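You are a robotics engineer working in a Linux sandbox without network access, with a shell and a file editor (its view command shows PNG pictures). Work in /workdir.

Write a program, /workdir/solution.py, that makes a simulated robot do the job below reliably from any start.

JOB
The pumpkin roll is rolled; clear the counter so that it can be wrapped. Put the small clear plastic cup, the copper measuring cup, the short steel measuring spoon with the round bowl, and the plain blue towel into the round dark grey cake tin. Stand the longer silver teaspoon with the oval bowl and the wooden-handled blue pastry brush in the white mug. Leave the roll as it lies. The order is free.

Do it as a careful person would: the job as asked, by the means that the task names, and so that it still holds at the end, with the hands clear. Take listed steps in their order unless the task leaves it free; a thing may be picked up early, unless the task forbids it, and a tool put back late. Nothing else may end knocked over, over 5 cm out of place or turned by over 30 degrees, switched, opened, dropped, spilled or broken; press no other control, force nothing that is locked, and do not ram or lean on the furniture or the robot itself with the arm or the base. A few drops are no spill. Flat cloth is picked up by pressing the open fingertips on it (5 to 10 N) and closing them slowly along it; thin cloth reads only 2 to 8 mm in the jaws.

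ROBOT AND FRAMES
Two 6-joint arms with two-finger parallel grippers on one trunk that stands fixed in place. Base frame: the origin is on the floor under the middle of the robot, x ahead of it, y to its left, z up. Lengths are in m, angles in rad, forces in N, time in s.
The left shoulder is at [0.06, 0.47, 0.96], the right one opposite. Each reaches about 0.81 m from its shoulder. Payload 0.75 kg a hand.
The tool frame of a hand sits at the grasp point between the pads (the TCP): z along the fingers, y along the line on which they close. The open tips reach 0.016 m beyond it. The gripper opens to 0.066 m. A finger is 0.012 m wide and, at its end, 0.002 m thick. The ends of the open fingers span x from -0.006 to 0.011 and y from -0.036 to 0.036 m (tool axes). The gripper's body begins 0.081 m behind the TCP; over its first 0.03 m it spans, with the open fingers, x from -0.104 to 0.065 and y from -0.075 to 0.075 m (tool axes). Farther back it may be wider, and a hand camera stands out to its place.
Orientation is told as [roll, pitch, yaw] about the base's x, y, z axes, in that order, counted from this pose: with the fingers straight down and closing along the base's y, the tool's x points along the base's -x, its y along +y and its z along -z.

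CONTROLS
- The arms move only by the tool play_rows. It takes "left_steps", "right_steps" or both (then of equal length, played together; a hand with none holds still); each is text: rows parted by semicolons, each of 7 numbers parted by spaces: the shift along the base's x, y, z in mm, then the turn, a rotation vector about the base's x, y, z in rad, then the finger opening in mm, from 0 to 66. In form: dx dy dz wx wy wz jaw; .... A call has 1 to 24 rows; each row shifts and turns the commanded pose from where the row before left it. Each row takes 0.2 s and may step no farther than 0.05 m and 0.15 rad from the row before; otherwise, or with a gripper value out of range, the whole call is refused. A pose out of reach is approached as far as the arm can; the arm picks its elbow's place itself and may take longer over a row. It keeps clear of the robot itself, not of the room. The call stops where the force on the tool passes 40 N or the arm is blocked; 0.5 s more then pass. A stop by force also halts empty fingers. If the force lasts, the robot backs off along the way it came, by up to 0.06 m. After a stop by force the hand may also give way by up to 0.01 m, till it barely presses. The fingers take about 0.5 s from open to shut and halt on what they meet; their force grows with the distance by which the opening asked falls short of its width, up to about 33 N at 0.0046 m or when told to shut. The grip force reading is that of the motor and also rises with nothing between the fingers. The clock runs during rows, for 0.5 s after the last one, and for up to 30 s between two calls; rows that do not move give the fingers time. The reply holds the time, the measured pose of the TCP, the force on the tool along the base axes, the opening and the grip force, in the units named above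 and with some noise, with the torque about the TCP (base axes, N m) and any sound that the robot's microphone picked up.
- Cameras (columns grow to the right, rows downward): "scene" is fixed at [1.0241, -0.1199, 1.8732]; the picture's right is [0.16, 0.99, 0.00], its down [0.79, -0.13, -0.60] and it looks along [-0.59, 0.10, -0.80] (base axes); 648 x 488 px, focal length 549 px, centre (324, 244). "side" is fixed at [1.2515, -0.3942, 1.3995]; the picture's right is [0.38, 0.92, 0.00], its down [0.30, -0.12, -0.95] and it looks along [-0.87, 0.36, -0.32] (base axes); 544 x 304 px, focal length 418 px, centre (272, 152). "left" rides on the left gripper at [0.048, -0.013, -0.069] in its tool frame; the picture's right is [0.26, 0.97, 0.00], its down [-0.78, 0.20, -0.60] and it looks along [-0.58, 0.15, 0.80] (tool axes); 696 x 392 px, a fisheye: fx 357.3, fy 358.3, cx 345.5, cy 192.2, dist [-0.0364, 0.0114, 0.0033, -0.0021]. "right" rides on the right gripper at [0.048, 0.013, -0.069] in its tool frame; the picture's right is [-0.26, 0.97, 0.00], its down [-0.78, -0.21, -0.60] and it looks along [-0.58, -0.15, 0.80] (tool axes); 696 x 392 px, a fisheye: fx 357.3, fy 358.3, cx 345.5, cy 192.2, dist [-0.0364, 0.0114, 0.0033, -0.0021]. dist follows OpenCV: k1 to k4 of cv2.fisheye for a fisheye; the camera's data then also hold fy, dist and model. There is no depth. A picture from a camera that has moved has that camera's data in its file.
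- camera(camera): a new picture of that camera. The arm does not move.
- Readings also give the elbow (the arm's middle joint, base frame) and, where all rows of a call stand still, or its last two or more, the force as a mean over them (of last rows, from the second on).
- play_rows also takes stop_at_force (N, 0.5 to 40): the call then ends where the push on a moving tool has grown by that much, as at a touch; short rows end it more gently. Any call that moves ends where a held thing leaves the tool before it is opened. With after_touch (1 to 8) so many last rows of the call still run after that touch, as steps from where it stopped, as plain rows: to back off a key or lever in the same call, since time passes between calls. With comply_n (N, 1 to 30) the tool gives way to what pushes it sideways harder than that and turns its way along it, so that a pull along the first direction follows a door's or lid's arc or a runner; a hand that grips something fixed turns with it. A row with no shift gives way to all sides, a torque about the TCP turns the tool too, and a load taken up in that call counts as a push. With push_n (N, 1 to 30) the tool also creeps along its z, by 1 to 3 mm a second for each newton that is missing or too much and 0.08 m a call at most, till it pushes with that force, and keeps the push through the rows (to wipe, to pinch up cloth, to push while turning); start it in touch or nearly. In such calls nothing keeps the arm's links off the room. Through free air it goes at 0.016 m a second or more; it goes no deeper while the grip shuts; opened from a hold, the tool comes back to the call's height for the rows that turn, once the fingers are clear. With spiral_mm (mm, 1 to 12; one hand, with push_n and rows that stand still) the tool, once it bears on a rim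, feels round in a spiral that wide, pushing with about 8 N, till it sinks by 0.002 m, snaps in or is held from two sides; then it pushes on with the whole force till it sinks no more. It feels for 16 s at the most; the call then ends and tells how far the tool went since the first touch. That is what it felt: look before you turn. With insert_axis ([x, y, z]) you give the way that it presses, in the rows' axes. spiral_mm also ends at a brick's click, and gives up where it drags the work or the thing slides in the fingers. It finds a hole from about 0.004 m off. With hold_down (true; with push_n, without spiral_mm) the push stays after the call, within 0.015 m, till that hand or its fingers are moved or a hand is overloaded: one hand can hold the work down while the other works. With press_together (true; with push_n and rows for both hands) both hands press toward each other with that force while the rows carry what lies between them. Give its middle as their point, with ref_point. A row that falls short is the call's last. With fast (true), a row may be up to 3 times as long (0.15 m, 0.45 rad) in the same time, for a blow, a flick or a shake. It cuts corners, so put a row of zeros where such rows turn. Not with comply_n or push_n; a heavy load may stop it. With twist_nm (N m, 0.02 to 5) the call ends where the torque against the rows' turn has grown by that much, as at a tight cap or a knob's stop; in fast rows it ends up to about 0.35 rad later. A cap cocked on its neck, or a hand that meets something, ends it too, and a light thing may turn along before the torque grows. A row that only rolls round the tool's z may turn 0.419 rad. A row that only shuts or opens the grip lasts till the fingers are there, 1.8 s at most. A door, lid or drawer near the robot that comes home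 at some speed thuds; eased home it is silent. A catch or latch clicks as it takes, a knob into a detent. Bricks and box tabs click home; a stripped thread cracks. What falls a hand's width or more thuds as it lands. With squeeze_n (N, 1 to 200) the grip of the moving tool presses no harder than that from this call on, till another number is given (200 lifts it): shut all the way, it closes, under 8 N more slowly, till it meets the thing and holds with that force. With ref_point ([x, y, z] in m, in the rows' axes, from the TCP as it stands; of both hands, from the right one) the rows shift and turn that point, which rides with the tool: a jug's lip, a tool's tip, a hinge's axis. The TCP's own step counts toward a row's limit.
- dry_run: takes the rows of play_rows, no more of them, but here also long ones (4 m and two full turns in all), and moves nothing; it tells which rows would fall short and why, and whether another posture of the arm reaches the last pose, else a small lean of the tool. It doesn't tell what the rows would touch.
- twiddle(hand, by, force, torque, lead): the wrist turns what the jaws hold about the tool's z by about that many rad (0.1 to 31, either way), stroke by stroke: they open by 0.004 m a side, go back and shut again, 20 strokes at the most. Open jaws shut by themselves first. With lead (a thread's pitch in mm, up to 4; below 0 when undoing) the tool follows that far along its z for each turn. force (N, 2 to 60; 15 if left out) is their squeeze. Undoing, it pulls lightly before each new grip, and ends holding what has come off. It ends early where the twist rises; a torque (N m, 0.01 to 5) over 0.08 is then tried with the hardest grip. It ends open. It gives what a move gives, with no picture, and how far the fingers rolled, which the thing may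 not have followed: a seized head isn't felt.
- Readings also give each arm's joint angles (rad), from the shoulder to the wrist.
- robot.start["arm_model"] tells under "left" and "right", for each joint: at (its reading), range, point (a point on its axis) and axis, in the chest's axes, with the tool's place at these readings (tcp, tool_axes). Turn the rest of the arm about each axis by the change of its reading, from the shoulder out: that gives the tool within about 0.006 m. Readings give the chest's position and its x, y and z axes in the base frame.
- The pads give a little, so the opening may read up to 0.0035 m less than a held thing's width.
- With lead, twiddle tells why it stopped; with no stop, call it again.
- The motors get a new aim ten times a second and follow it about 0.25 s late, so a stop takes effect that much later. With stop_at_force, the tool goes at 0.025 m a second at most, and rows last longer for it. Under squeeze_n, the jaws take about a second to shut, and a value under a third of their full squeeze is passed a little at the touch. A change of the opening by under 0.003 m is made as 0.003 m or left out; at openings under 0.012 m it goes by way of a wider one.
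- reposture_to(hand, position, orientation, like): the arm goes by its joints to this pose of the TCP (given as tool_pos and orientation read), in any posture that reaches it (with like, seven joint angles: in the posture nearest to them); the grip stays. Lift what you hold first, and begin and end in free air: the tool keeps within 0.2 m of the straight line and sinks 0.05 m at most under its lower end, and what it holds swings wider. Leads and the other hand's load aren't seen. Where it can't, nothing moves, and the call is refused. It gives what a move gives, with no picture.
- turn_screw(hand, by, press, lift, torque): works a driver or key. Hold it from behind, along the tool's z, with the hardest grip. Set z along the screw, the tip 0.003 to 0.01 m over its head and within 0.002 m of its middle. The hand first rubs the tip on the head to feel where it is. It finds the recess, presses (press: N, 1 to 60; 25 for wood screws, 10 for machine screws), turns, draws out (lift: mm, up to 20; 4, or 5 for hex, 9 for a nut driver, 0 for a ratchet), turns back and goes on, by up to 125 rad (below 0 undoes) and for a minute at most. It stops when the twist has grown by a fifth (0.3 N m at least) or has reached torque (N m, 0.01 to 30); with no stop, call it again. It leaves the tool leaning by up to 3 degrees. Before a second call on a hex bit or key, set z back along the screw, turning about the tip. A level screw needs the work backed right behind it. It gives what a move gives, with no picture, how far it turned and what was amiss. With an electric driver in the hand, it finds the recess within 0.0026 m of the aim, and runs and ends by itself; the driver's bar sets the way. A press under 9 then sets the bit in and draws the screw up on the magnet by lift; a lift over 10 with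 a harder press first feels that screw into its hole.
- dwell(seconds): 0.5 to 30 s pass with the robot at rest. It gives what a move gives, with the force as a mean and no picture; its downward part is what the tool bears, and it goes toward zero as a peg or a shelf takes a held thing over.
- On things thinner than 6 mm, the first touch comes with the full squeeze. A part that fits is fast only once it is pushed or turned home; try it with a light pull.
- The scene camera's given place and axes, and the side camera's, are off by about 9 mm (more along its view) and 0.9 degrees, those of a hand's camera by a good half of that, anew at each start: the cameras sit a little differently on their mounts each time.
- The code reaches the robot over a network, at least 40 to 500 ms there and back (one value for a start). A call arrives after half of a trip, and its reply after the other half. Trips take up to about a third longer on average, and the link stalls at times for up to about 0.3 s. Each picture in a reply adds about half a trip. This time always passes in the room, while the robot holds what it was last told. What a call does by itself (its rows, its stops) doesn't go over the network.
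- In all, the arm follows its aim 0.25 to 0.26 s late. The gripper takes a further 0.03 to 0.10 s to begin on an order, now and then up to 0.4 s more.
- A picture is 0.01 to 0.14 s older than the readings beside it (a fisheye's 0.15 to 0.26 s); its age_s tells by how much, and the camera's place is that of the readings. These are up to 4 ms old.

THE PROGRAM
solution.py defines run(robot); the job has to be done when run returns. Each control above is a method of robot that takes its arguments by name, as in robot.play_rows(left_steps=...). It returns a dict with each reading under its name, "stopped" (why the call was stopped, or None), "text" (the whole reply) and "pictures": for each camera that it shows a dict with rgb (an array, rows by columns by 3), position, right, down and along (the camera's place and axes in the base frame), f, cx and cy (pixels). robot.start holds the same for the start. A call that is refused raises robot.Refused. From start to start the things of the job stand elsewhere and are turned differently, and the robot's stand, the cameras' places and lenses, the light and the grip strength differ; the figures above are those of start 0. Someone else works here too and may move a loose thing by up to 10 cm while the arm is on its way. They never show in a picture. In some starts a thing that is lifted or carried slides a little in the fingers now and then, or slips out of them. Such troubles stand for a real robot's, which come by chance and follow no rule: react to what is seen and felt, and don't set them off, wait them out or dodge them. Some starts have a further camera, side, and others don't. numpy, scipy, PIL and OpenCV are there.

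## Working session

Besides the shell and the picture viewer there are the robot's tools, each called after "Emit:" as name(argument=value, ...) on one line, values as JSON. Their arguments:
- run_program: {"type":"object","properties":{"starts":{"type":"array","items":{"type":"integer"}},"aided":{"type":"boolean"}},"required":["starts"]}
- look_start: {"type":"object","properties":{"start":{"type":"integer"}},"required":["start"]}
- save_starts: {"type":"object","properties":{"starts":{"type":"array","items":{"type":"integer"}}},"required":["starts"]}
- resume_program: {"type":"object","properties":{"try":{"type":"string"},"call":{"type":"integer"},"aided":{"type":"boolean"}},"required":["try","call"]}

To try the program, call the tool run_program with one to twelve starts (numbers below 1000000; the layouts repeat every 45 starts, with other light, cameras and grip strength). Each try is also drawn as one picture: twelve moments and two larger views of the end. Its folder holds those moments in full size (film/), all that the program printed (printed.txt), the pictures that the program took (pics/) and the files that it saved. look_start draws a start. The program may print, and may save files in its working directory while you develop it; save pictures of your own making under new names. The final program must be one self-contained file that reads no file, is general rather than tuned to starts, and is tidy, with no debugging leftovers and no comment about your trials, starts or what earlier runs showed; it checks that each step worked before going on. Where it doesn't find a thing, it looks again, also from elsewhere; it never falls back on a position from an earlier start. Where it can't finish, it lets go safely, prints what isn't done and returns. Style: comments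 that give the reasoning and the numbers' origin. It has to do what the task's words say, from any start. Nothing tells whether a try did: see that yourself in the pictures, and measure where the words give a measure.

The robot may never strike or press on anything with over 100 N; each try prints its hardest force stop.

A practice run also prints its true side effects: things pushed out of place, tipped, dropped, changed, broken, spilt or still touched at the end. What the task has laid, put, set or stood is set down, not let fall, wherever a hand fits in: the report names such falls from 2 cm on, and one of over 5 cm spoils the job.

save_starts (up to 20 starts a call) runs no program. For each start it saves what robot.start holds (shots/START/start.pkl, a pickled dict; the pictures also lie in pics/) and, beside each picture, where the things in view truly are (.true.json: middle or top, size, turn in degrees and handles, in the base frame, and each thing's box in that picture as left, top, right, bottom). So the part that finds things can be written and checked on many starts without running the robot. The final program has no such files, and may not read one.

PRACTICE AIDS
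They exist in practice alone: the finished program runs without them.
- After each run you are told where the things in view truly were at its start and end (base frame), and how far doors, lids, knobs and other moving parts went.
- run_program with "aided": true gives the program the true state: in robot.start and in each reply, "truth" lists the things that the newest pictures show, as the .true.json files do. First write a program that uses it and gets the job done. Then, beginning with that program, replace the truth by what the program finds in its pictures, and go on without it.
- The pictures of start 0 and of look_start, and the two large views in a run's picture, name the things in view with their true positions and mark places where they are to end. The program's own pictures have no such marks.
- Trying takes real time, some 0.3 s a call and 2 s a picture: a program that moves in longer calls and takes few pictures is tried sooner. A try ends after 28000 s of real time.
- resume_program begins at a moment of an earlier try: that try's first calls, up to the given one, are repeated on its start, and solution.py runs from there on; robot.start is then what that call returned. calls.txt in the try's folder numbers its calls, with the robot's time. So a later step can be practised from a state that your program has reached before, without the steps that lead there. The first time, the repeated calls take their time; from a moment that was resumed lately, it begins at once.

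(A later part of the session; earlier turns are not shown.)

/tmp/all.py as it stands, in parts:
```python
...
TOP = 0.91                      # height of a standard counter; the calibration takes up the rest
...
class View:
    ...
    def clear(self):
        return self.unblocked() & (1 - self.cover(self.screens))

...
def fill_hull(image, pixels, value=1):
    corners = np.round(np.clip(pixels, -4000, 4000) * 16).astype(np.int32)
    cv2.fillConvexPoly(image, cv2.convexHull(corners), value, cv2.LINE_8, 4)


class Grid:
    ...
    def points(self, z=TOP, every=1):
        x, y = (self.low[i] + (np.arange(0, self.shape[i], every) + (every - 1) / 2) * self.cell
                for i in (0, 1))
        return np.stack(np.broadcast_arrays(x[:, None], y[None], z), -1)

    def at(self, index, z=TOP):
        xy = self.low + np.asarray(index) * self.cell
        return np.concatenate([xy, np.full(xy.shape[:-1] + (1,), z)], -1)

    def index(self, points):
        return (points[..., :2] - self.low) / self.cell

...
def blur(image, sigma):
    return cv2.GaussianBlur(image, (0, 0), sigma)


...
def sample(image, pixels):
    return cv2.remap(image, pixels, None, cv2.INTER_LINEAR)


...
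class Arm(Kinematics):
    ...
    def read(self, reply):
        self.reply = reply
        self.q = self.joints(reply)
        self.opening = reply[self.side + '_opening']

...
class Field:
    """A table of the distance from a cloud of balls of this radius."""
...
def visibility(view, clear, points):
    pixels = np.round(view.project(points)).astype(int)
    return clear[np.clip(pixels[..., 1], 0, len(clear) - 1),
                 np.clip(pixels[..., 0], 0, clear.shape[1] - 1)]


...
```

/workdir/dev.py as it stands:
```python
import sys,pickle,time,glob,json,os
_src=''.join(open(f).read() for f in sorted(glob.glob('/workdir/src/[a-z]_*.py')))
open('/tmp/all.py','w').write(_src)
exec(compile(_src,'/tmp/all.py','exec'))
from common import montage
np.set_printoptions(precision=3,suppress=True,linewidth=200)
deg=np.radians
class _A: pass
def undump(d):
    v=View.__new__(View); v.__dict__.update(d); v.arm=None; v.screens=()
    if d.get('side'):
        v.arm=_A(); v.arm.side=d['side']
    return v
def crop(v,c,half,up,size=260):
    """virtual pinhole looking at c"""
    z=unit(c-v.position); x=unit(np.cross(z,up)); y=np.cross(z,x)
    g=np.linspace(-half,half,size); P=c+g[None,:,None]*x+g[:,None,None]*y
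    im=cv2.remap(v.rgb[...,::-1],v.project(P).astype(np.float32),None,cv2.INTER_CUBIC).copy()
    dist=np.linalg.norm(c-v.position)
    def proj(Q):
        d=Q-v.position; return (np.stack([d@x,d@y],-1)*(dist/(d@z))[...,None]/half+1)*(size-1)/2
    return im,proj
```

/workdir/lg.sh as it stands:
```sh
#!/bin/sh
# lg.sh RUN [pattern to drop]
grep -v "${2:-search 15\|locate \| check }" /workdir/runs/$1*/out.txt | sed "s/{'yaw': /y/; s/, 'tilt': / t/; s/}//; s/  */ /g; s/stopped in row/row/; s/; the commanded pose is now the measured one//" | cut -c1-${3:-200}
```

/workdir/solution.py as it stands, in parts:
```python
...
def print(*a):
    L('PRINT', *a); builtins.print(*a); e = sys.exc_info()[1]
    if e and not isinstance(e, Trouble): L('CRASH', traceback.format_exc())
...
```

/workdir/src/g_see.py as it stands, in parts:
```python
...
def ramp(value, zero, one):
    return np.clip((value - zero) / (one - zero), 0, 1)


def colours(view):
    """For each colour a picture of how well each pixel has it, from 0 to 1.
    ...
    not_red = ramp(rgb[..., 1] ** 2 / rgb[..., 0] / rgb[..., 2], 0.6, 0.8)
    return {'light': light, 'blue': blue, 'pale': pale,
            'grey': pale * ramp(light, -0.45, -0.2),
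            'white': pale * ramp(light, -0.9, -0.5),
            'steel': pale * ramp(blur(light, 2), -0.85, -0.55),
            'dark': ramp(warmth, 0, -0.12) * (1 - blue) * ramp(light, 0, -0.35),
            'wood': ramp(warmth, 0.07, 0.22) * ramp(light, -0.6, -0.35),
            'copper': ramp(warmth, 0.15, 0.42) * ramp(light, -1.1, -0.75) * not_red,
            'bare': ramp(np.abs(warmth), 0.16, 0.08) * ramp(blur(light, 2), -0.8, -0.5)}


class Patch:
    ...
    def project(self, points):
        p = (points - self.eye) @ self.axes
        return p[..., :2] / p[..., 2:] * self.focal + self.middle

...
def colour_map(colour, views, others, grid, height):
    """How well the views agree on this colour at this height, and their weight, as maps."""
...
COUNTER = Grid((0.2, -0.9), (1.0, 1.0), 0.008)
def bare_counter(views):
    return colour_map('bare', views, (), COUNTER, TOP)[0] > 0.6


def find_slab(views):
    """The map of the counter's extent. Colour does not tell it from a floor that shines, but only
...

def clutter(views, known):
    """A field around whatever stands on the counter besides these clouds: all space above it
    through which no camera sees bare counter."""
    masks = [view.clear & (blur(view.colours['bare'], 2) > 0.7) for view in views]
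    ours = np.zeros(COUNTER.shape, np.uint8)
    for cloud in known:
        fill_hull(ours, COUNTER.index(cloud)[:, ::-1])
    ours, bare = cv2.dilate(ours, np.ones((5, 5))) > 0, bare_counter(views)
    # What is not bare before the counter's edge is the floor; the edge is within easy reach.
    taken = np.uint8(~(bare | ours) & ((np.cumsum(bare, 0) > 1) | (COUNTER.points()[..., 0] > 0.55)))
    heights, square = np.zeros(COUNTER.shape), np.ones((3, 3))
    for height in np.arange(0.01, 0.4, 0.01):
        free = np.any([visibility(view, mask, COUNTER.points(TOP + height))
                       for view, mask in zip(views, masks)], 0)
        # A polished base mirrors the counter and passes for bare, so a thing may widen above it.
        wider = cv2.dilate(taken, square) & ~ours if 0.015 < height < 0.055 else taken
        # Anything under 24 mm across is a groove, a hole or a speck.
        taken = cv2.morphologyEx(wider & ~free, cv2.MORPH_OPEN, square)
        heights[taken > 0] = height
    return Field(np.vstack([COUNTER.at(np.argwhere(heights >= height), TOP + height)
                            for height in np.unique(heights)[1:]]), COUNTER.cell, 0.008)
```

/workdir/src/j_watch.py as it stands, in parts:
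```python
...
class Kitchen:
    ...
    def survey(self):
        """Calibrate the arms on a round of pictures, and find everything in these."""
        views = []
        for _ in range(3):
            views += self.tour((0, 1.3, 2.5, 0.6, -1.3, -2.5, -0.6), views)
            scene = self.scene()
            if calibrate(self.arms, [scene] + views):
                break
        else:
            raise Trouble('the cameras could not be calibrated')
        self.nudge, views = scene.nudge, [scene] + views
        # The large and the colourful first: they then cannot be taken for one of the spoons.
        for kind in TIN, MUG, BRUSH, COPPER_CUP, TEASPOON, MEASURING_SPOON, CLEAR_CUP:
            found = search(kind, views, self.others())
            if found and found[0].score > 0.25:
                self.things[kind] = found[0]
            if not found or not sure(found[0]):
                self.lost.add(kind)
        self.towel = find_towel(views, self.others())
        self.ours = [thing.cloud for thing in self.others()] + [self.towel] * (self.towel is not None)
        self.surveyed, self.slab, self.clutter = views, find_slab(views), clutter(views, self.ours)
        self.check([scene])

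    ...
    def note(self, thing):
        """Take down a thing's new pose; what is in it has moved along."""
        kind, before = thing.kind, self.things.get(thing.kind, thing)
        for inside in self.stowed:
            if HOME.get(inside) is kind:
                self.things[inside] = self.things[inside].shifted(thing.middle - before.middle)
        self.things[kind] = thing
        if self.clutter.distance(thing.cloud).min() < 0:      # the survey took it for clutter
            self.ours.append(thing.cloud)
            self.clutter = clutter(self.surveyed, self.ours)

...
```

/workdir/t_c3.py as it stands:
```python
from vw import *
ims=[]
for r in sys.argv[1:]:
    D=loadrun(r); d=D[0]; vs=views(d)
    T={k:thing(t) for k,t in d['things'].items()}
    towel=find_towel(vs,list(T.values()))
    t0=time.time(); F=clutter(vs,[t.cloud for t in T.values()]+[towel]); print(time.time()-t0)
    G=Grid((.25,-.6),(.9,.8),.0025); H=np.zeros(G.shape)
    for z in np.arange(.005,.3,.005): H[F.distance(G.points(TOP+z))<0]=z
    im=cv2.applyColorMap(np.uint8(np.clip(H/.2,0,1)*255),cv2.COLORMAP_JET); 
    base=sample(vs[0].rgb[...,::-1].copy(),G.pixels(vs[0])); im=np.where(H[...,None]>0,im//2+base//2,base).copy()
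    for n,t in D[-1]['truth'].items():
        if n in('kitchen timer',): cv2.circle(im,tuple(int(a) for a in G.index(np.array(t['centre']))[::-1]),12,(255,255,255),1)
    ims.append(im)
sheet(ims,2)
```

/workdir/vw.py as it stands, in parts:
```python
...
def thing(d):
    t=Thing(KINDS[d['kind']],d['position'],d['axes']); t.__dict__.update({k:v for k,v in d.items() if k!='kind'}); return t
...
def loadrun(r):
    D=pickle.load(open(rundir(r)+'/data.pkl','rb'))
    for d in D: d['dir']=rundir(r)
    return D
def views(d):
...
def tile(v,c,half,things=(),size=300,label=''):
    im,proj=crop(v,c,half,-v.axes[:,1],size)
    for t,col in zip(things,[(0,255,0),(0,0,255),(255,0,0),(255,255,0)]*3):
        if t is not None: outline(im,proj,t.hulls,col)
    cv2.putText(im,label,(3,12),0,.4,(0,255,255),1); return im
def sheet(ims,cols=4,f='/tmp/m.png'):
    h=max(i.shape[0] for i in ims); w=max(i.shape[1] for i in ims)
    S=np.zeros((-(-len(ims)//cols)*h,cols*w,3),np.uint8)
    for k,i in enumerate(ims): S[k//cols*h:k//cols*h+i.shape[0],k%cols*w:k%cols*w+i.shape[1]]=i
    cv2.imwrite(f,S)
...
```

View /tmp/m.png

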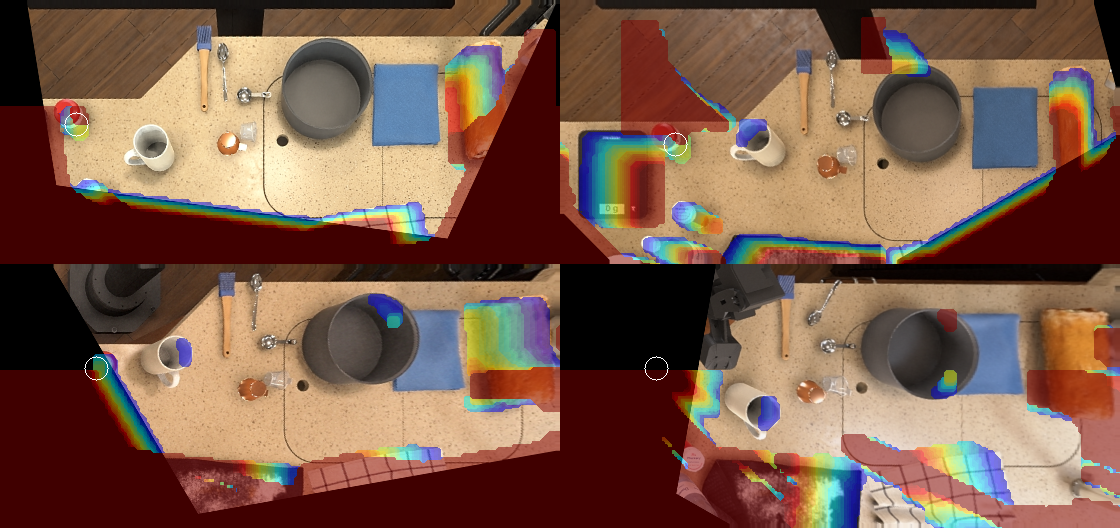

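```bash
cd /workdir && python - <<'EOF'
p='src/g_see.py'; s=open(p).read()
a=s.index("def clutter(")
s=s[:a]+'''def clutter(views, slab, known):
    """A field around whatever stands on the counter besides these clouds: all space above it
    through which no camera sees bare counter."""
    masks = [view.clear & (blur(view.colours['bare'], 2) > 0.7) for view in views]
    ours = np.zeros(COUNTER.shape, np.uint8)
    for cloud in known:
        fill_hull(ours, COUNTER.index(cloud)[:, ::-1])
    ours = cv2.dilate(ours, np.ones((5, 5))) > 0
    # The counter's edge is taken to run straight on where too little of it has been seen.
    rows, columns = np.indices(COUNTER.shape)
    seen = np.flatnonzero(slab.sum(0) > 15)
    before = rows < np.interp(columns, seen, slab.argmax(0)[seen])
    floor = before & (colour_map('floor', views, (), COUNTER, TOP)[0] > 0.5)
    taken = np.uint8(~(bare_counter(views) | ours | floor) & (COUNTER.points()[..., 0] > 0.3))
    heights = np.zeros(COUNTER.shape)
    for height in np.arange(0.01, 0.4, 0.01):
        # A polished base mirrors the counter and passes for bare, so a thing may widen above it.
        if 0.015 < height < 0.045:
            taken = cv2.dilate(taken, np.ones((3, 3))) & ~(ours | floor)
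        for view, mask in zip(views, masks):
            taken &= 1 - visibility(view, mask, COUNTER.points(TOP + height))
        # Anything under 24 mm across is a groove, a hole or a speck. What is over twice as high
        # as wide, or high beyond the counter's edge, is a blind spot of the cameras.
        across = 1 + 2 * max(1, int(height / 4 / COUNTER.cell))
        taken = cv2.morphologyEx(taken & ~(before & (height > 0.07)), cv2.MORPH_OPEN, np.ones((across, across)))
        heights[taken > 0] = height
    return Field(np.vstack([COUNTER.at(np.argwhere(heights >= height), TOP + height)
                            for height in np.unique(heights)[1:]]), COUNTER.cell, 0.008)
'''
s=s.replace("""            'bare': ramp(""","""            'floor': ramp(warmth, -0.1, 0) * ramp(light, -0.4, -0.7),
            'bare': ramp(""")
open(p,'w').write(s)
p='src/j_watch.py'; s=open(p).read()
s=s.replace("""        self.surveyed, self.slab, self.clutter = views, find_slab(views), clutter(views, self.ours)
""","""        self.surveyed, self.slab = views, find_slab(views)
        self.clutter = clutter(views, self.slab, self.ours)
""").replace("clutter(self.surveyed, self.ours)","clutter(self.surveyed, self.slab, self.ours)")
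open(p,'w').write(s)
p='t_c3.py'; s=open(p).read()
s=s.replace("clutter(vs,[","clutter(vs,d['slab'],[").replace("    for n,t in D[-1]","    m=sample(np.uint8(d['slab']),np.float32(COUNTER.index(G.points())[...,::-1])); cv2.drawContours(im,cv2.findContours(m,cv2.RETR_LIST,cv2.CHAIN_APPROX_NONE)[0],-1,(0,255,0),1)\n    for n,t in D[-1]")
open(p,'w').write(s)
EOF
python t_c3.py 017_start6 017_start2 017_start7 017_start9
```

```text
Traceback (most recent call last):
  File "/workdir/t_c3.py", line 7, in <module>
    t0=time.time(); F=clutter(vs,d['slab'],[t.cloud for t in T.values()]+[towel]); print(time.time()-t0)
                                 ~^^^^^^^^
KeyError: 'slab'
```

View /tmp/m.png

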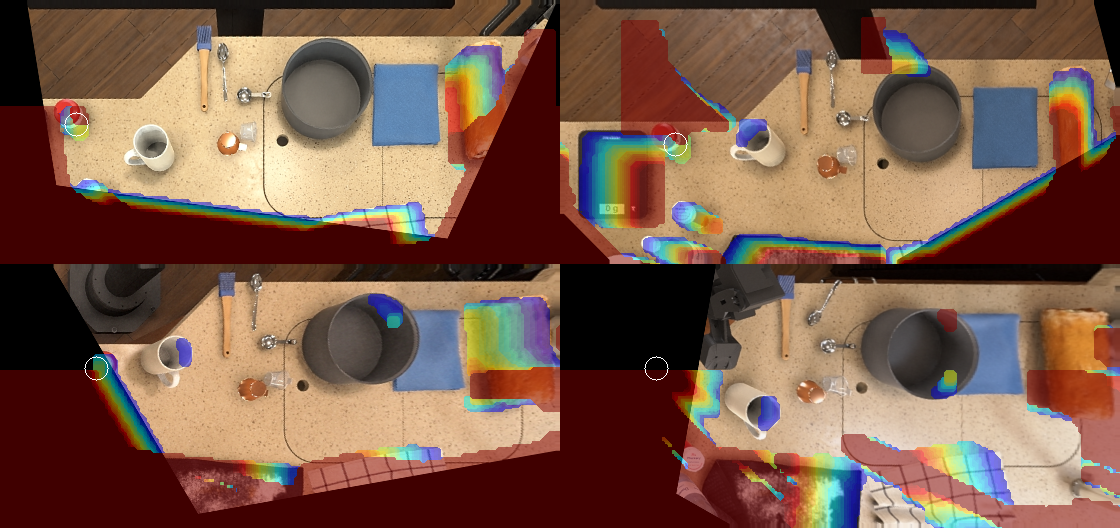

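```bash
cd /workdir && python - <<'EOF'
p='t_c3.py'; s=open(p).read()
s=s.replace("ims=[]\n","""ims=[]
old=open('solution.py').read(); old=old[old.index('def clutter('):old.index('# ---------------------------------------------------------------- keeping clear')].replace('def clutter','def old_clutter'); exec(old)
""",1).replace("d=D[0];","d=[x for x in D if x['tag']=='survey'][0];")
s=s.replace("    t0=time.time(); F=clutter(vs,d['slab'],[t.cloud for t in T.values()]+[towel]); print(time.time()-t0)\n","    K=[t.cloud for t in T.values()]+[towel]\n    for F in ([old_clutter(vs,K)] if os.environ.get('OLD') else [])+[clutter(vs,d['slab'],K)]:\n")
a=s.index("    G=Grid"); b=s.index("sheet(")
s=s[:a]+''.join('    '+l+'\n' for l in s[a:b].splitlines())+s[b:]
open(p,'w').write(s)
EOF
OLD=1 python t_c3.py 017_start6 017_start2 017_start7 017_start9
```

```text
(no output)
```

View /tmp/m.png

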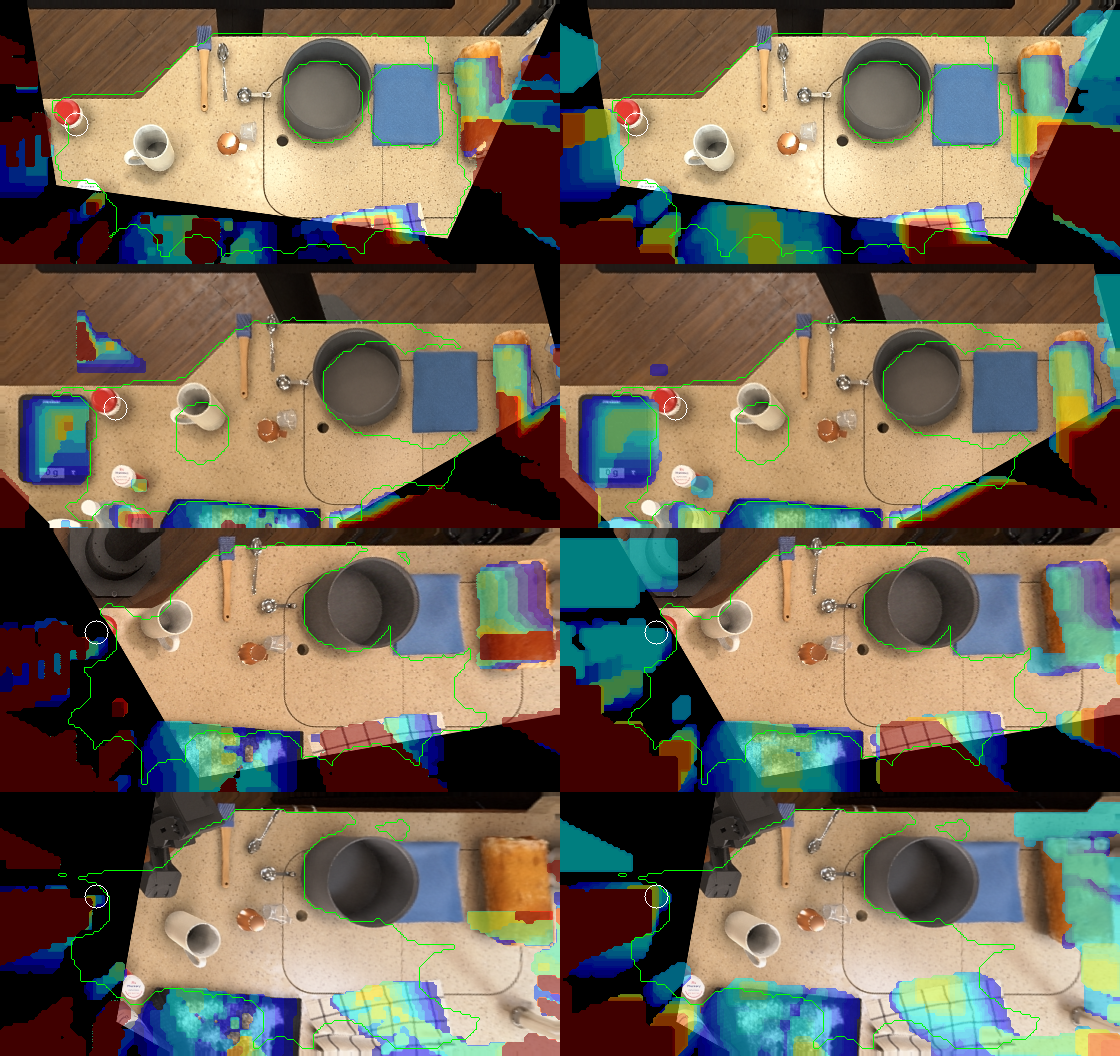

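```bash
cd /workdir && python - <<'EOF'
p='src/g_see.py'; s=open(p).read()
a=s.index("    floor = before & (colour_map('floor'"); b=s.index("        for view, mask in zip(views, masks):")
s=s[:a]+'''    heights = np.zeros(COUNTER.shape)
    for height in np.arange(0.01, 0.4, 0.01):
        # A polished base mirrors the counter and passes for bare, so only from 50 mm on must
        # there be something below.
        if height < 0.055:
            floor = before & (colour_map('floor', views, (), COUNTER, TOP + height)[0] > 0.5)
            taken = np.uint8(~(ours | floor) & (COUNTER.points()[..., 0] > 0.3))
'''+s[b:]
s=s.replace("'floor': ramp(warmth, -0.1, 0) * ramp(light, -0.4, -0.7),","'floor': ramp(warmth, -0.1, 0) * ramp(light, -0.4, -0.7) * not_red,")
open(p,'w').write(s)
EOF
python t_c3.py 017_start6 017_start2 017_start7 017_start9
```

```text
(no output)
```

View /tmp/m.png

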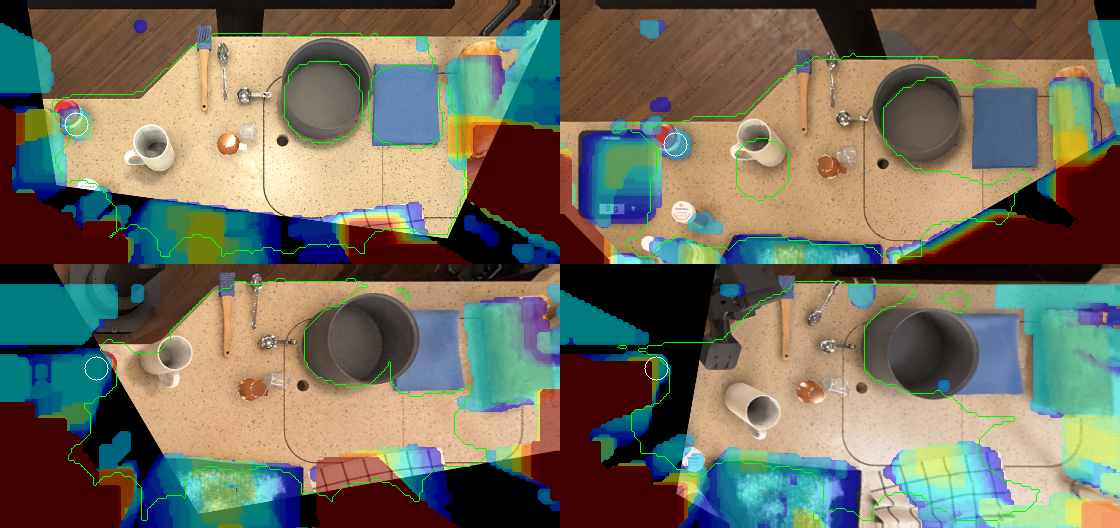

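```bash
cd /workdir && python - <<'EOF'
p='src/g_see.py'; s=open(p).read()
a=s.index("def clutter(")
s=s[:a]+'''def clutter(views, slab, known):
    """A field around whatever stands on the counter besides these clouds: all space above it
    through which no camera sees bare counter or, beyond its edge, the dark floor."""
    # The edge is taken to run straight on where too little of it has been seen.
    seen = np.flatnonzero(slab.sum(0) > 15)
    edge = COUNTER.at(np.c_[slab.argmax(0)[seen], seen])

    def beyond(points):
        return points[..., 0] < np.interp(points[..., 1], edge[:, 1], edge[:, 0])

    backdrops = []
    for view in views:
        rays = view.rays(np.dstack(np.indices(view.clear.shape)[::-1])) @ view.axes.T
        floor = beyond(view.position + rays * (TOP - view.position[2]) / np.minimum(rays[..., 2:], -0.01))
        backdrops.append(view.clear & (blur(view.colours['bare'] + floor * view.colours['floor'], 2) > 0.7))
    vacant = np.zeros(COUNTER.shape, np.uint8)
    for cloud in known:
        fill_hull(vacant, COUNTER.index(cloud)[:, ::-1])
    vacant = (cv2.dilate(vacant, np.ones((5, 5))) > 0) | (COUNTER.points()[..., 0] < 0.3)
    heights = np.zeros(COUNTER.shape)
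    for height in np.arange(0.01, 0.4, 0.01):
        points = COUNTER.points(TOP + height)
        # A polished base mirrors the counter and passes for bare, so only from 50 mm on must
        # there be something below.
        taken = ~vacant if height < 0.055 else (heights > height - 0.015) & ~beyond(points)
        for view, backdrop in zip(views, backdrops):
            taken &= visibility(view, backdrop, points) == 0
        # What is under 24 mm across is a groove or a speck, and what is over twice as high as
        # wide is a blind spot of the cameras.
        across = 1 + 2 * max(1, int(height / 4 / COUNTER.cell))
        heights[cv2.morphologyEx(np.uint8(taken), cv2.MORPH_OPEN, np.ones((across, across))) > 0] = height
    return Field(np.vstack([COUNTER.at(np.argwhere(heights >= height), TOP + height)
                            for height in np.unique(heights)[1:]]), COUNTER.cell, 0.008)
'''
s=s.replace("'floor': ramp(warmth, -0.1, 0) * ramp(light, -0.4, -0.7) * not_red,","'floor': ramp(light, -0.3, -0.6) * not_red,")
open(p,'w').write(s)
EOF
time python t_c3.py 017_start6 017_start2 017_start7 017_start9
```

```text
real	0m18.281s
user	0m17.636s
sys	0m1.016s
```

View /tmp/m.png

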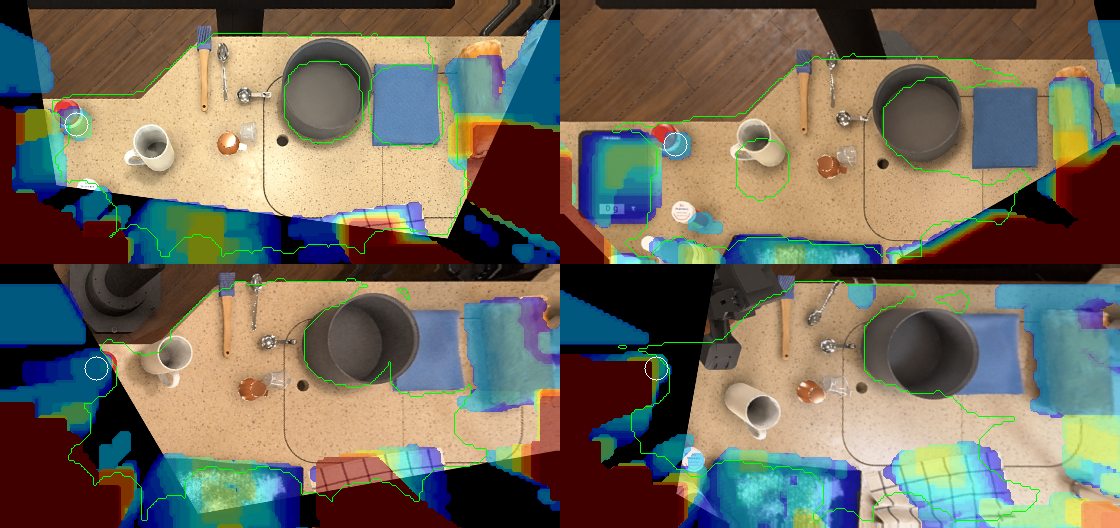

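```bash
cd /workdir && python - <<'EOF'
p='src/g_see.py'; s=open(p).read()
s=s.replace("""        taken = ~vacant if height < 0.055 else (heights > height - 0.015) & ~beyond(points)
""","""        taken = ~vacant if height < 0.055 else (heights > height - 0.015) & ~(beyond(points) & (height > 0.085))
""")
open(p,'w').write(s)
EOF
python - <<'EOF'
import os; os.chdir('/workdir')
from vw import *
d=[x for x in loadrun('017_start9') if x['tag']=='survey'][0]; vs=views(d)
c=np.array([.33,.155,.955]); ims=[]
for v in vs:
    if visibility(v,v.clear,c[None])[0]:
        p=np.round(v.project(c)).astype(int); print(v.side,[ '%s %.2f'%(k,v.colours[k][p[1],p[0]]) for k in('bare','floor','light')])
        ims.append(tile(v,c,.06,[],200))
sheet(ims,6)
EOF
```

```text
None ['bare 0.00', 'floor 0.00', 'light -0.27']
left ['bare 0.00', 'floor 0.15', 'light -0.35']
```

View /tmp/m.png

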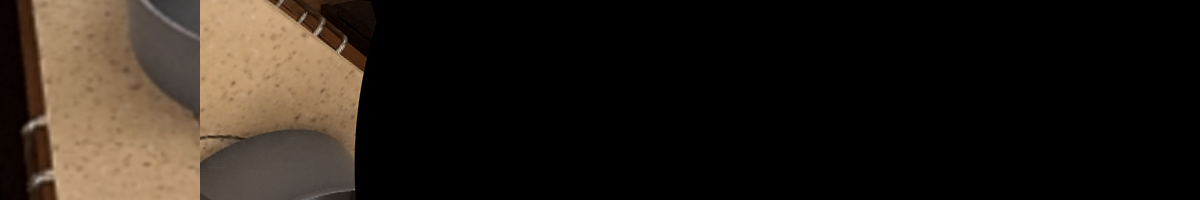

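```bash
cd /workdir && cat > t_c4.py <<'EOF'
from vw import *
ims=[]
for r in sys.argv[2:]:
  d=[x for x in loadrun(r) if x['tag']=='survey'][0]; vs=views(d)
  for i in map(int,sys.argv[1].split(',')):
    v=vs[i]; c=v.colours
    a=v.rgb[...,::-1]; b=np.uint8(255*np.dstack([c['pale'],c['bare'],np.maximum(c['wood'],c['copper'])]))
    ims+=[cv2.resize(x,(320,200),interpolation=cv2.INTER_AREA) for x in (a,b)]
sheet(ims,4)
EOF
python t_c4.py 0,1,3,5,9,12 017_start9
```

```text
(no output)
```

View /tmp/m.png

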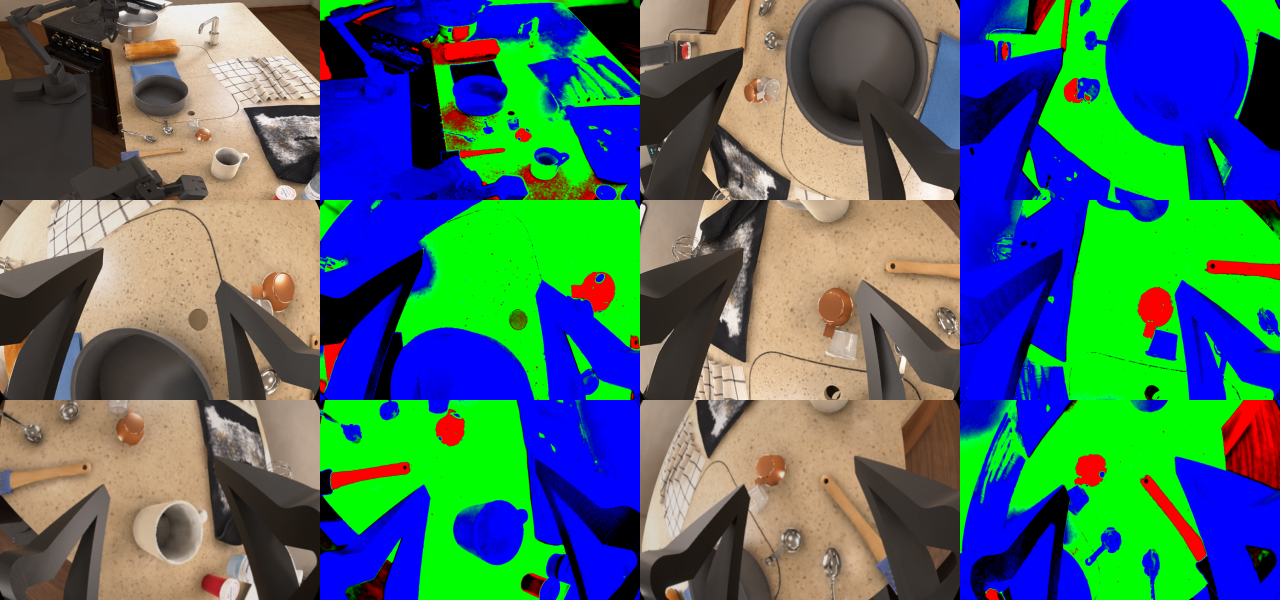

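```bash
cd /workdir && ./lg.sh 017_start7 'search 15\|locate ' 200 | sed -n '/=== stow measuring/,/=== stow teaspoon/p' | cut -c1-190; echo; ./lg.sh 017_start9 'search 15\|locate \| check ' 200 | sed -n '/=== stow teaspoon/,$p' | cut -c1-170
```

```text
[107 233s] === stow measuring spoon
[114 243s] search 3 measuring spoon [446.5 62. 917. ] yaw 91 rest 0 sc 0.58 seen 2.13 ['0.25', '0.20'] TRUE@114 [450. 84. 917.] y90.0 t0 1s
[114 243s] check 3 cake :0.39/0.80/7 mug:0.39/0.47/0 pastr:0.39/0.86/3 teasp:0.47/2.01/1 measu:0.58/2.13/0
[114 243s] direct 3.7 ('left', 'tilt 1 cost 0.9 open 28', 'x 0.033', 'drop', 'tilt 0 cost 2.8 open 20') 1s
[119 251s] check 2 cake :0.25/0.09/7 mug:0.39/0.47/0 pastr:0.35/0.40/3 teasp:0.41/0.94/3 measu:0.05/0.98/7
[119 251s] search 2 measuring spoon [454.5 0.5 917. ] yaw 91 rest 0 sc 0.41 seen 0.39 ['0.20'] TRUE@119 [459. 21. 917.] y91.0 t0 0s
[119 251s] PRINT no longer in its place: measuring spoon
[119 251s] let go at opening 29.0
[120 254s] === stow measuring spoon
[122 259s] search 1 measuring spoon [455. -0.5 917. ] yaw 91 rest 0 sc 0.40 seen 0.39 ['0.18', '0.18'] TRUE@122 [459. 21. 917.] y91.0 t0 1s
[130 273s] search 3 measuring spoon [455.5 -1. 917. ] yaw 91 rest 0 sc 0.57 seen 2.13 ['0.26'] TRUE@130 [459. 21. 917.] y91.0 t0 0s
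[130 273s] check 3 cake :x mug:0.32/1.87/1 pastr:0.47/2.03/3 teasp:0.41/1.74/1 measu:0.59/2.13/0
[130 273s] direct 3.6 ('left', 'tilt 24 cost 1.2 open 28', 'x 0.033', 'drop', 'tilt 2 cost 2.4 open 20') 1s
[135 282s] check 2 cake :x mug:0.39/0.47/0 pastr:0.36/1.12/0 teasp:0.48/0.69/2 measu:0.52/1.00/0
[137 287s] reach miss [-0.3 -0.2 1.9] turn [0.1 0.2 0.2] F [ 5. -2.6 13.7]
[138 288s] shut opening 7.4 grip 26.7
[139 290s] lifted opening 7.4
[139 290s] drop tilt 3 cost 2.4 open 20 [419.4 212.9 952.6] lean 62 end 1
[142 298s] check 1 cake :0.33/0.31/3 mug:0.39/0.47/0 pastr:0.34/0.40/2 teasp:0.25/0.38/4
[144 303s] reach miss [ 0.4 -0.1 -0.3] turn [-0. 0.1 0. ] F [ 1.5 -1.6 6.2]
[144 303s] let go at opening 7.4
[151 313s] search 2 measuring spoon [462. 234. 921.] yaw 10 rest 1 sc 0.30 seen 0.38 ['0.29', '0.17'] TRUE@151 [427. 206. 921.] y-72.0 t0 0s
[151 313s] === stow teaspoon

[134 261s] === stow teaspoon
[141 270s] search 3 teaspoon [383. 27. 914.5] yaw 142 rest 0 sc 0.38 seen 1.89 ['0.19', '0.05'] TRUE@141 [344. 56. 917.] y-37.0 t0 1s
[141 270s] direct 6.6 ('left', 'tilt 19 cost 1.0 open 27', 'x 0.080', 'drop', 'tilt 87 cost 5.6 open 23') 1s
[149 287s] reach miss [-0.8 0.3 0.6] turn [ 0.2 -0.2 -0.1] F [ 1.2 -4.2 12.3]
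[150 288s] shut opening 0.0 grip 25.1
[152 291s] PRINT the fingers missed the teaspoon
[152 291s] let go at opening 26.9
[153 292s] === stow teaspoon
[160 300s] search 3 teaspoon [445. 30. 914.5] yaw 145 rest 0 sc 0.39 seen 1.10 ['0.26'] TRUE@160 [404. 56. 917.] y-37.0 t13 1s
[160 300s] direct 4.2 ('left', 'tilt 30 cost 2.2 open 27', 'x 0.100', 'drop', 'tilt 86 cost 2.0 open 23') 1s
[167 312s] reach miss [0.8 0.4 0.7] turn [0.2 0.3 0.3] F [-0.4 0.6 7.3]
[168 313s] shut opening 7.8 grip 31.8
[169 315s] lifted opening 7.8
[169 315s] drop tilt 86 cost 1.8 open 23 [ 549.3 -125.5 1034.4] lean 27 end 1
[175 328s] drop tilt 86 cost 1.8 open 23 [ 548. -126.7 1034.5] lean 27 end 1
[176 332s] STOPPED row 8 (left hand): the held thing left the tool time: 331.9 left_tool_pos: [0.5416, -0.0923, 1.1349] left_orientation: [-0.812, -1.437, 0.274] left_for
[176 332s] PRINT the left arm stopped: row 8 (left hand): the held thing left the tool
[176 332s] let go at opening 0.0
[183 341s] standing teaspoon [ 564.6 -155.9 942.1] sc 0.21 seen 0.44 az 174 foot 6 [ 552.6 -154. 982.9] TRUE@183 [ 581. -137. 978.] y-105.0 t71 1s
[183 341s] === stow pastry brush
[191 358s] search 3 pastry brush [304.5 -40.5 915.5] yaw 0 rest 0 sc 0.54 seen 1.73 [] TRUE@191 [380. -40. 916.] y180.0 t0 0s
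[191 358s] direct 5.2 ('right', 'tilt 26 cost 0.8 open 44', 'x 0.055', 'drop', 'tilt 82 cost 4.4 open 40') 3s
[199 375s] reach miss [-2.8 2.4 2.4] turn [ 0.1 -0.3 0.3] F [1.1 3.5 7.2]
[200 376s] shut opening 21.9 grip 32.3
[201 378s] lifted opening 21.9
[201 378s] drop tilt 78 cost 4.2 open 40 [ 542.3 -161.4 1038.4] lean 24 end -1
[204 384s] drop tilt 78 cost 4.2 open 40 [ 541.8 -160. 1037.9] lean 24 end -1
[206 388s] in hand pastry brush [ 506.4 -181.9 1195. ] sc 0.33 seen 0.37 shift [-0.1 -0. 0.2] turn [-0. 0.9 -0. ] TRUE@206 [ 538. -169. 1127.] y-161.0 t103 0s
[208 392s] reach miss [-1.3 -1.5 6.3] turn [ 0.4 -0.3 0. ] F [-8.3 -9.5 1.1]
[208 392s] let go at opening 21.9
[212 397s] standing pastry brush [ 510. -151.1 1073. ] sc 0.31 seen 0.32 az 180 foot -20 [ 539.1 -150.6 1024.8] TRUE@212 [ 553. -155. 1005.] y171.0 t123 1s
[212 397s] === audit
[215 405s] search 1 clear cup [ 729. -270.5 926.5] yaw -5 rest 0 sc 0.37 seen 0.37 ['0.28', '0.28'] TRUE@215 [522. 227. 934.] y-173.0 t80 1s
[223 421s] search 3 clear cup [ 794.5 -137.5 929.8] yaw 117 rest 2 sc 0.29 seen 1.35 ['0.25', '0.24'] TRUE@223 [522. 227. 934.] y-173.0 t80 1s
[223 421s] search 1 teaspoon [ 752. -265. 915.5] yaw 279 rest 1 sc 0.22 seen 0.18 ['0.20', '0.18'] TRUE@223 [ 578. -140. 976.] y-112.0 t62 1s
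[231 439s] search 3 teaspoon [ 887.5 -268. 915.5] yaw 335 rest 1 sc 0.23 seen 0.69 ['0.18', '0.17'] TRUE@231 [ 578. -140. 976.] y-112.0 t62 2s
[231 439s] search 1 pastry brush [392.5 500.5 915.5] yaw 269 rest 0 sc 0.13 seen 0.22 ['0.12', '0.11'] TRUE@231 [ 553. -155. 1005.] y171.0 t123 0s
[231 439s] search 1 measuring spoon [781.5 -79.5 917. ] yaw 96 rest 0 sc 0.19 seen 0.41 ['0.19', '0.19'] TRUE@231 [476. 276. 921.] y43.0 t0 0s
[231 439s] search 1 copper cup [598.5 626. 932.5] yaw 320 rest 8 sc 0.22 seen 0.28 ['0.18', '0.18'] TRUE@231 [436. 206. 929.] y8.0 t180 1s
[231 439s] === towel
[237 456s] take the towel left tilt 0 cost 0.1 open 66 [474. 459.9 936. ]
[242 461s] towel lies False
[242 461s] PRINT something has been moved before the towel was taken
[242 461s] === towel
[246 464s] take the towel left tilt 0 cost 0.1 open 66 [473.8 460.2 936. ]
[252 473s] towel lies True
[258 489s] lower the towel into the tin left tilt 7 cost 0.3 open 35 [458.5 248.1 962.2]
[262 497s] reach miss [-0.8 0.3 0.1] turn [-0. 0.2 -0.1] F [ 3.6 -2.7 7.3]
[262 497s] let go at opening 5.3
[269 505s] towel cm2 [81.6 0. ] [0.464, 0.25, 0.941]
[270 509s] PRINT The counter is cleared.
[270 509s] done cpu 82
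```

```bash
cd /workdir && ./lg.sh 017_start2 'locate ' 200 | sed -n '2,22p' | cut -c1-175; ls runs/017_start2/film; python - <<'EOF'
from vw import *
D=loadrun('017_start2'); ims=[]
for d in D:
    if 55<d['n']<85:
        T={k:thing(t) for k,t in d['things'].items()}
        print(d['n'],d['tag'],d['arms']['left']['pose'][0], d['arms']['left']['pose'][1][2])
        for v in views(d)[:2]:
            if v.side and 'clear cup' in T: ims.append(tile(v,T['clear cup'].middle,.07,[T['clear cup'],T['copper cup']],300,'%d'%d['n']))
d=[x for x in loadrun('017_start9') if x['n']==242][0]
for v in views(d): ims.append(cv2.resize(v.rgb[...,::-1],(300,200))); ims.append(cv2.resize(np.uint8(255*np.dstack([v.colours['blue'],v.clear*.3,v.clear*0])),(300,200)))
sheet(ims)
EOF
```

```text
[ 49 92s] search 15 cake tin [555.5 298.5 947.5] yaw 0 rest 0 sc 0.49 seen 1.95 ['0.12', '0.11'] TRUE@49 [555. 300. 947.] y90.0 t0 2s
[ 49 92s] search 15 mug [629.5 -74. 957.5] yaw 296 rest 0 sc 0.53 seen 2.33 ['0.13', '0.08'] TRUE@49 [636. -91. 957.] y-65.0 t0 3s
[ 49 92s] search 15 pastry brush [407. 11.5 915.5] yaw 0 rest 0 sc 0.58 seen 2.52 ['0.19', '0.12'] TRUE@49 [480. 10. 916.] y180.0 t0 3s
[ 49 92s] search 15 copper cup [667. 71. 925.] yaw 77 rest 0 sc 0.52 seen 2.49 ['0.19', '0.16'] TRUE@49 [668. 79. 925.] y78.0 t180 4s
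[ 49 92s] search 15 teaspoon [405. 80. 914.5] yaw 0 rest 0 sc 0.41 seen 2.78 ['0.36', '0.23'] TRUE@49 [450. 80. 917.] y-180.0 t0 3s
[ 49 92s] search 15 measuring spoon [551. 111.5 917. ] yaw 89 rest 0 sc 0.59 seen 2.68 ['0.29', '0.26'] TRUE@49 [550. 134. 917.] y90.0 t0 2s
[ 49 92s] search 15 clear cup [644. 120.5 929.7] yaw 266 rest 7 sc 0.57 seen 2.47 ['0.16', '0.16'] TRUE@49 [645. 117. 936.] y132.0 t79 3s
[ 49 92s] check 1 cake :0.39/0.35/3 mug:0.33/0.33/4 pastr:0.32/0.31/1 coppe:0.36/0.34/0 teasp:0.29/0.31/5 measu:0.35/0.33/2 clear:0.34/0.35/0
[ 49 92s] === stow clear cup
[ 56 133s] search 3 clear cup [644. 120. 929.7] yaw 263 rest 5 sc 0.41 seen 1.68 [] TRUE@56 [645. 117. 936.] y132.0 t79 1s
[ 56 133s] check 3 cake :0.45/0.44/4 mug:0.26/0.81/2 pastr:0.32/0.31/1 coppe:0.52/1.42/0 teasp:0.44/0.70/5 measu:0.32/1.47/0 clear:0.41/1.72/0
[ 56 133s] direct 10.1 ('left', 'tilt 46 cost 8.0 open 66', 'x 0.000', 'drop', 'tilt 15 cost 2.1 open 62') 1s
[ 58 140s] relay 10.4 ('left', 'tilt 43 cost 7.2 open 66', 'clear cup [454.2 144.2 929.7] yaw -11 rest 5') 8s
[ 63 156s] check 2 cake :0.37/0.23/5 mug:0.33/0.33/3 pastr:0.34/0.86/2 coppe:0.56/1.03/0 teasp:0.32/0.32/6 measu:0.41/0.09/3 clear:0.61/0.96/1
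[ 65 161s] reach miss [-1.4 -2.9 8.5] turn [-0.2 -0.7 -0.2] F [-17.2 7.1 6.4]
[ 67 164s] PRINT the fingers did not get to the clear cup
[ 67 164s] === stow clear cup
[ 74 173s] search 3 clear cup [644. 119.5 929.7] yaw 263 rest 5 sc 0.61 seen 1.78 [] TRUE@74 [645. 117. 936.] y132.0 t79 0s
[ 74 173s] check 3 cake :0.45/0.59/4 mug:0.33/0.33/4 pastr:0.33/0.79/2 coppe:0.57/1.49/0 teasp:0.43/0.42/6 measu:0.48/0.97/2 clear:0.60/1.82/0
[ 74 173s] direct 8.2 ('left', 'tilt 43 cost 6.2 open 66', 'x 0.000', 'drop', 'tilt 18 cost 2.0 open 62') 0s
[ 79 180s] check 2 cake :0.37/0.22/6 mug:0.33/0.33/3 pastr:0.31/0.98/2 coppe:0.53/0.86/1 teasp:0.28/0.35/4 measu:0.37/0.07/6 clear:0.60/0.97/1
00_0s.png
01_45s.png
02_92s.png
03_180s.png
04_231s.png
05_306s.png
06_418s.png
07_464s.png
08_516s.png
09_566s.png
10_642s.png
11_690s.png
56 look [0.622 0.174 1.03 ] [ 0.716  0.169 -0.677]
63 check [0.62  0.138 0.994] [ 0.677 -0.28  -0.681]
74 look [0.6   0.116 1.032] [ 0.1   -0.533 -0.84 ]
79 check [0.623 0.14  0.987] [ 0.654 -0.192 -0.732]
```

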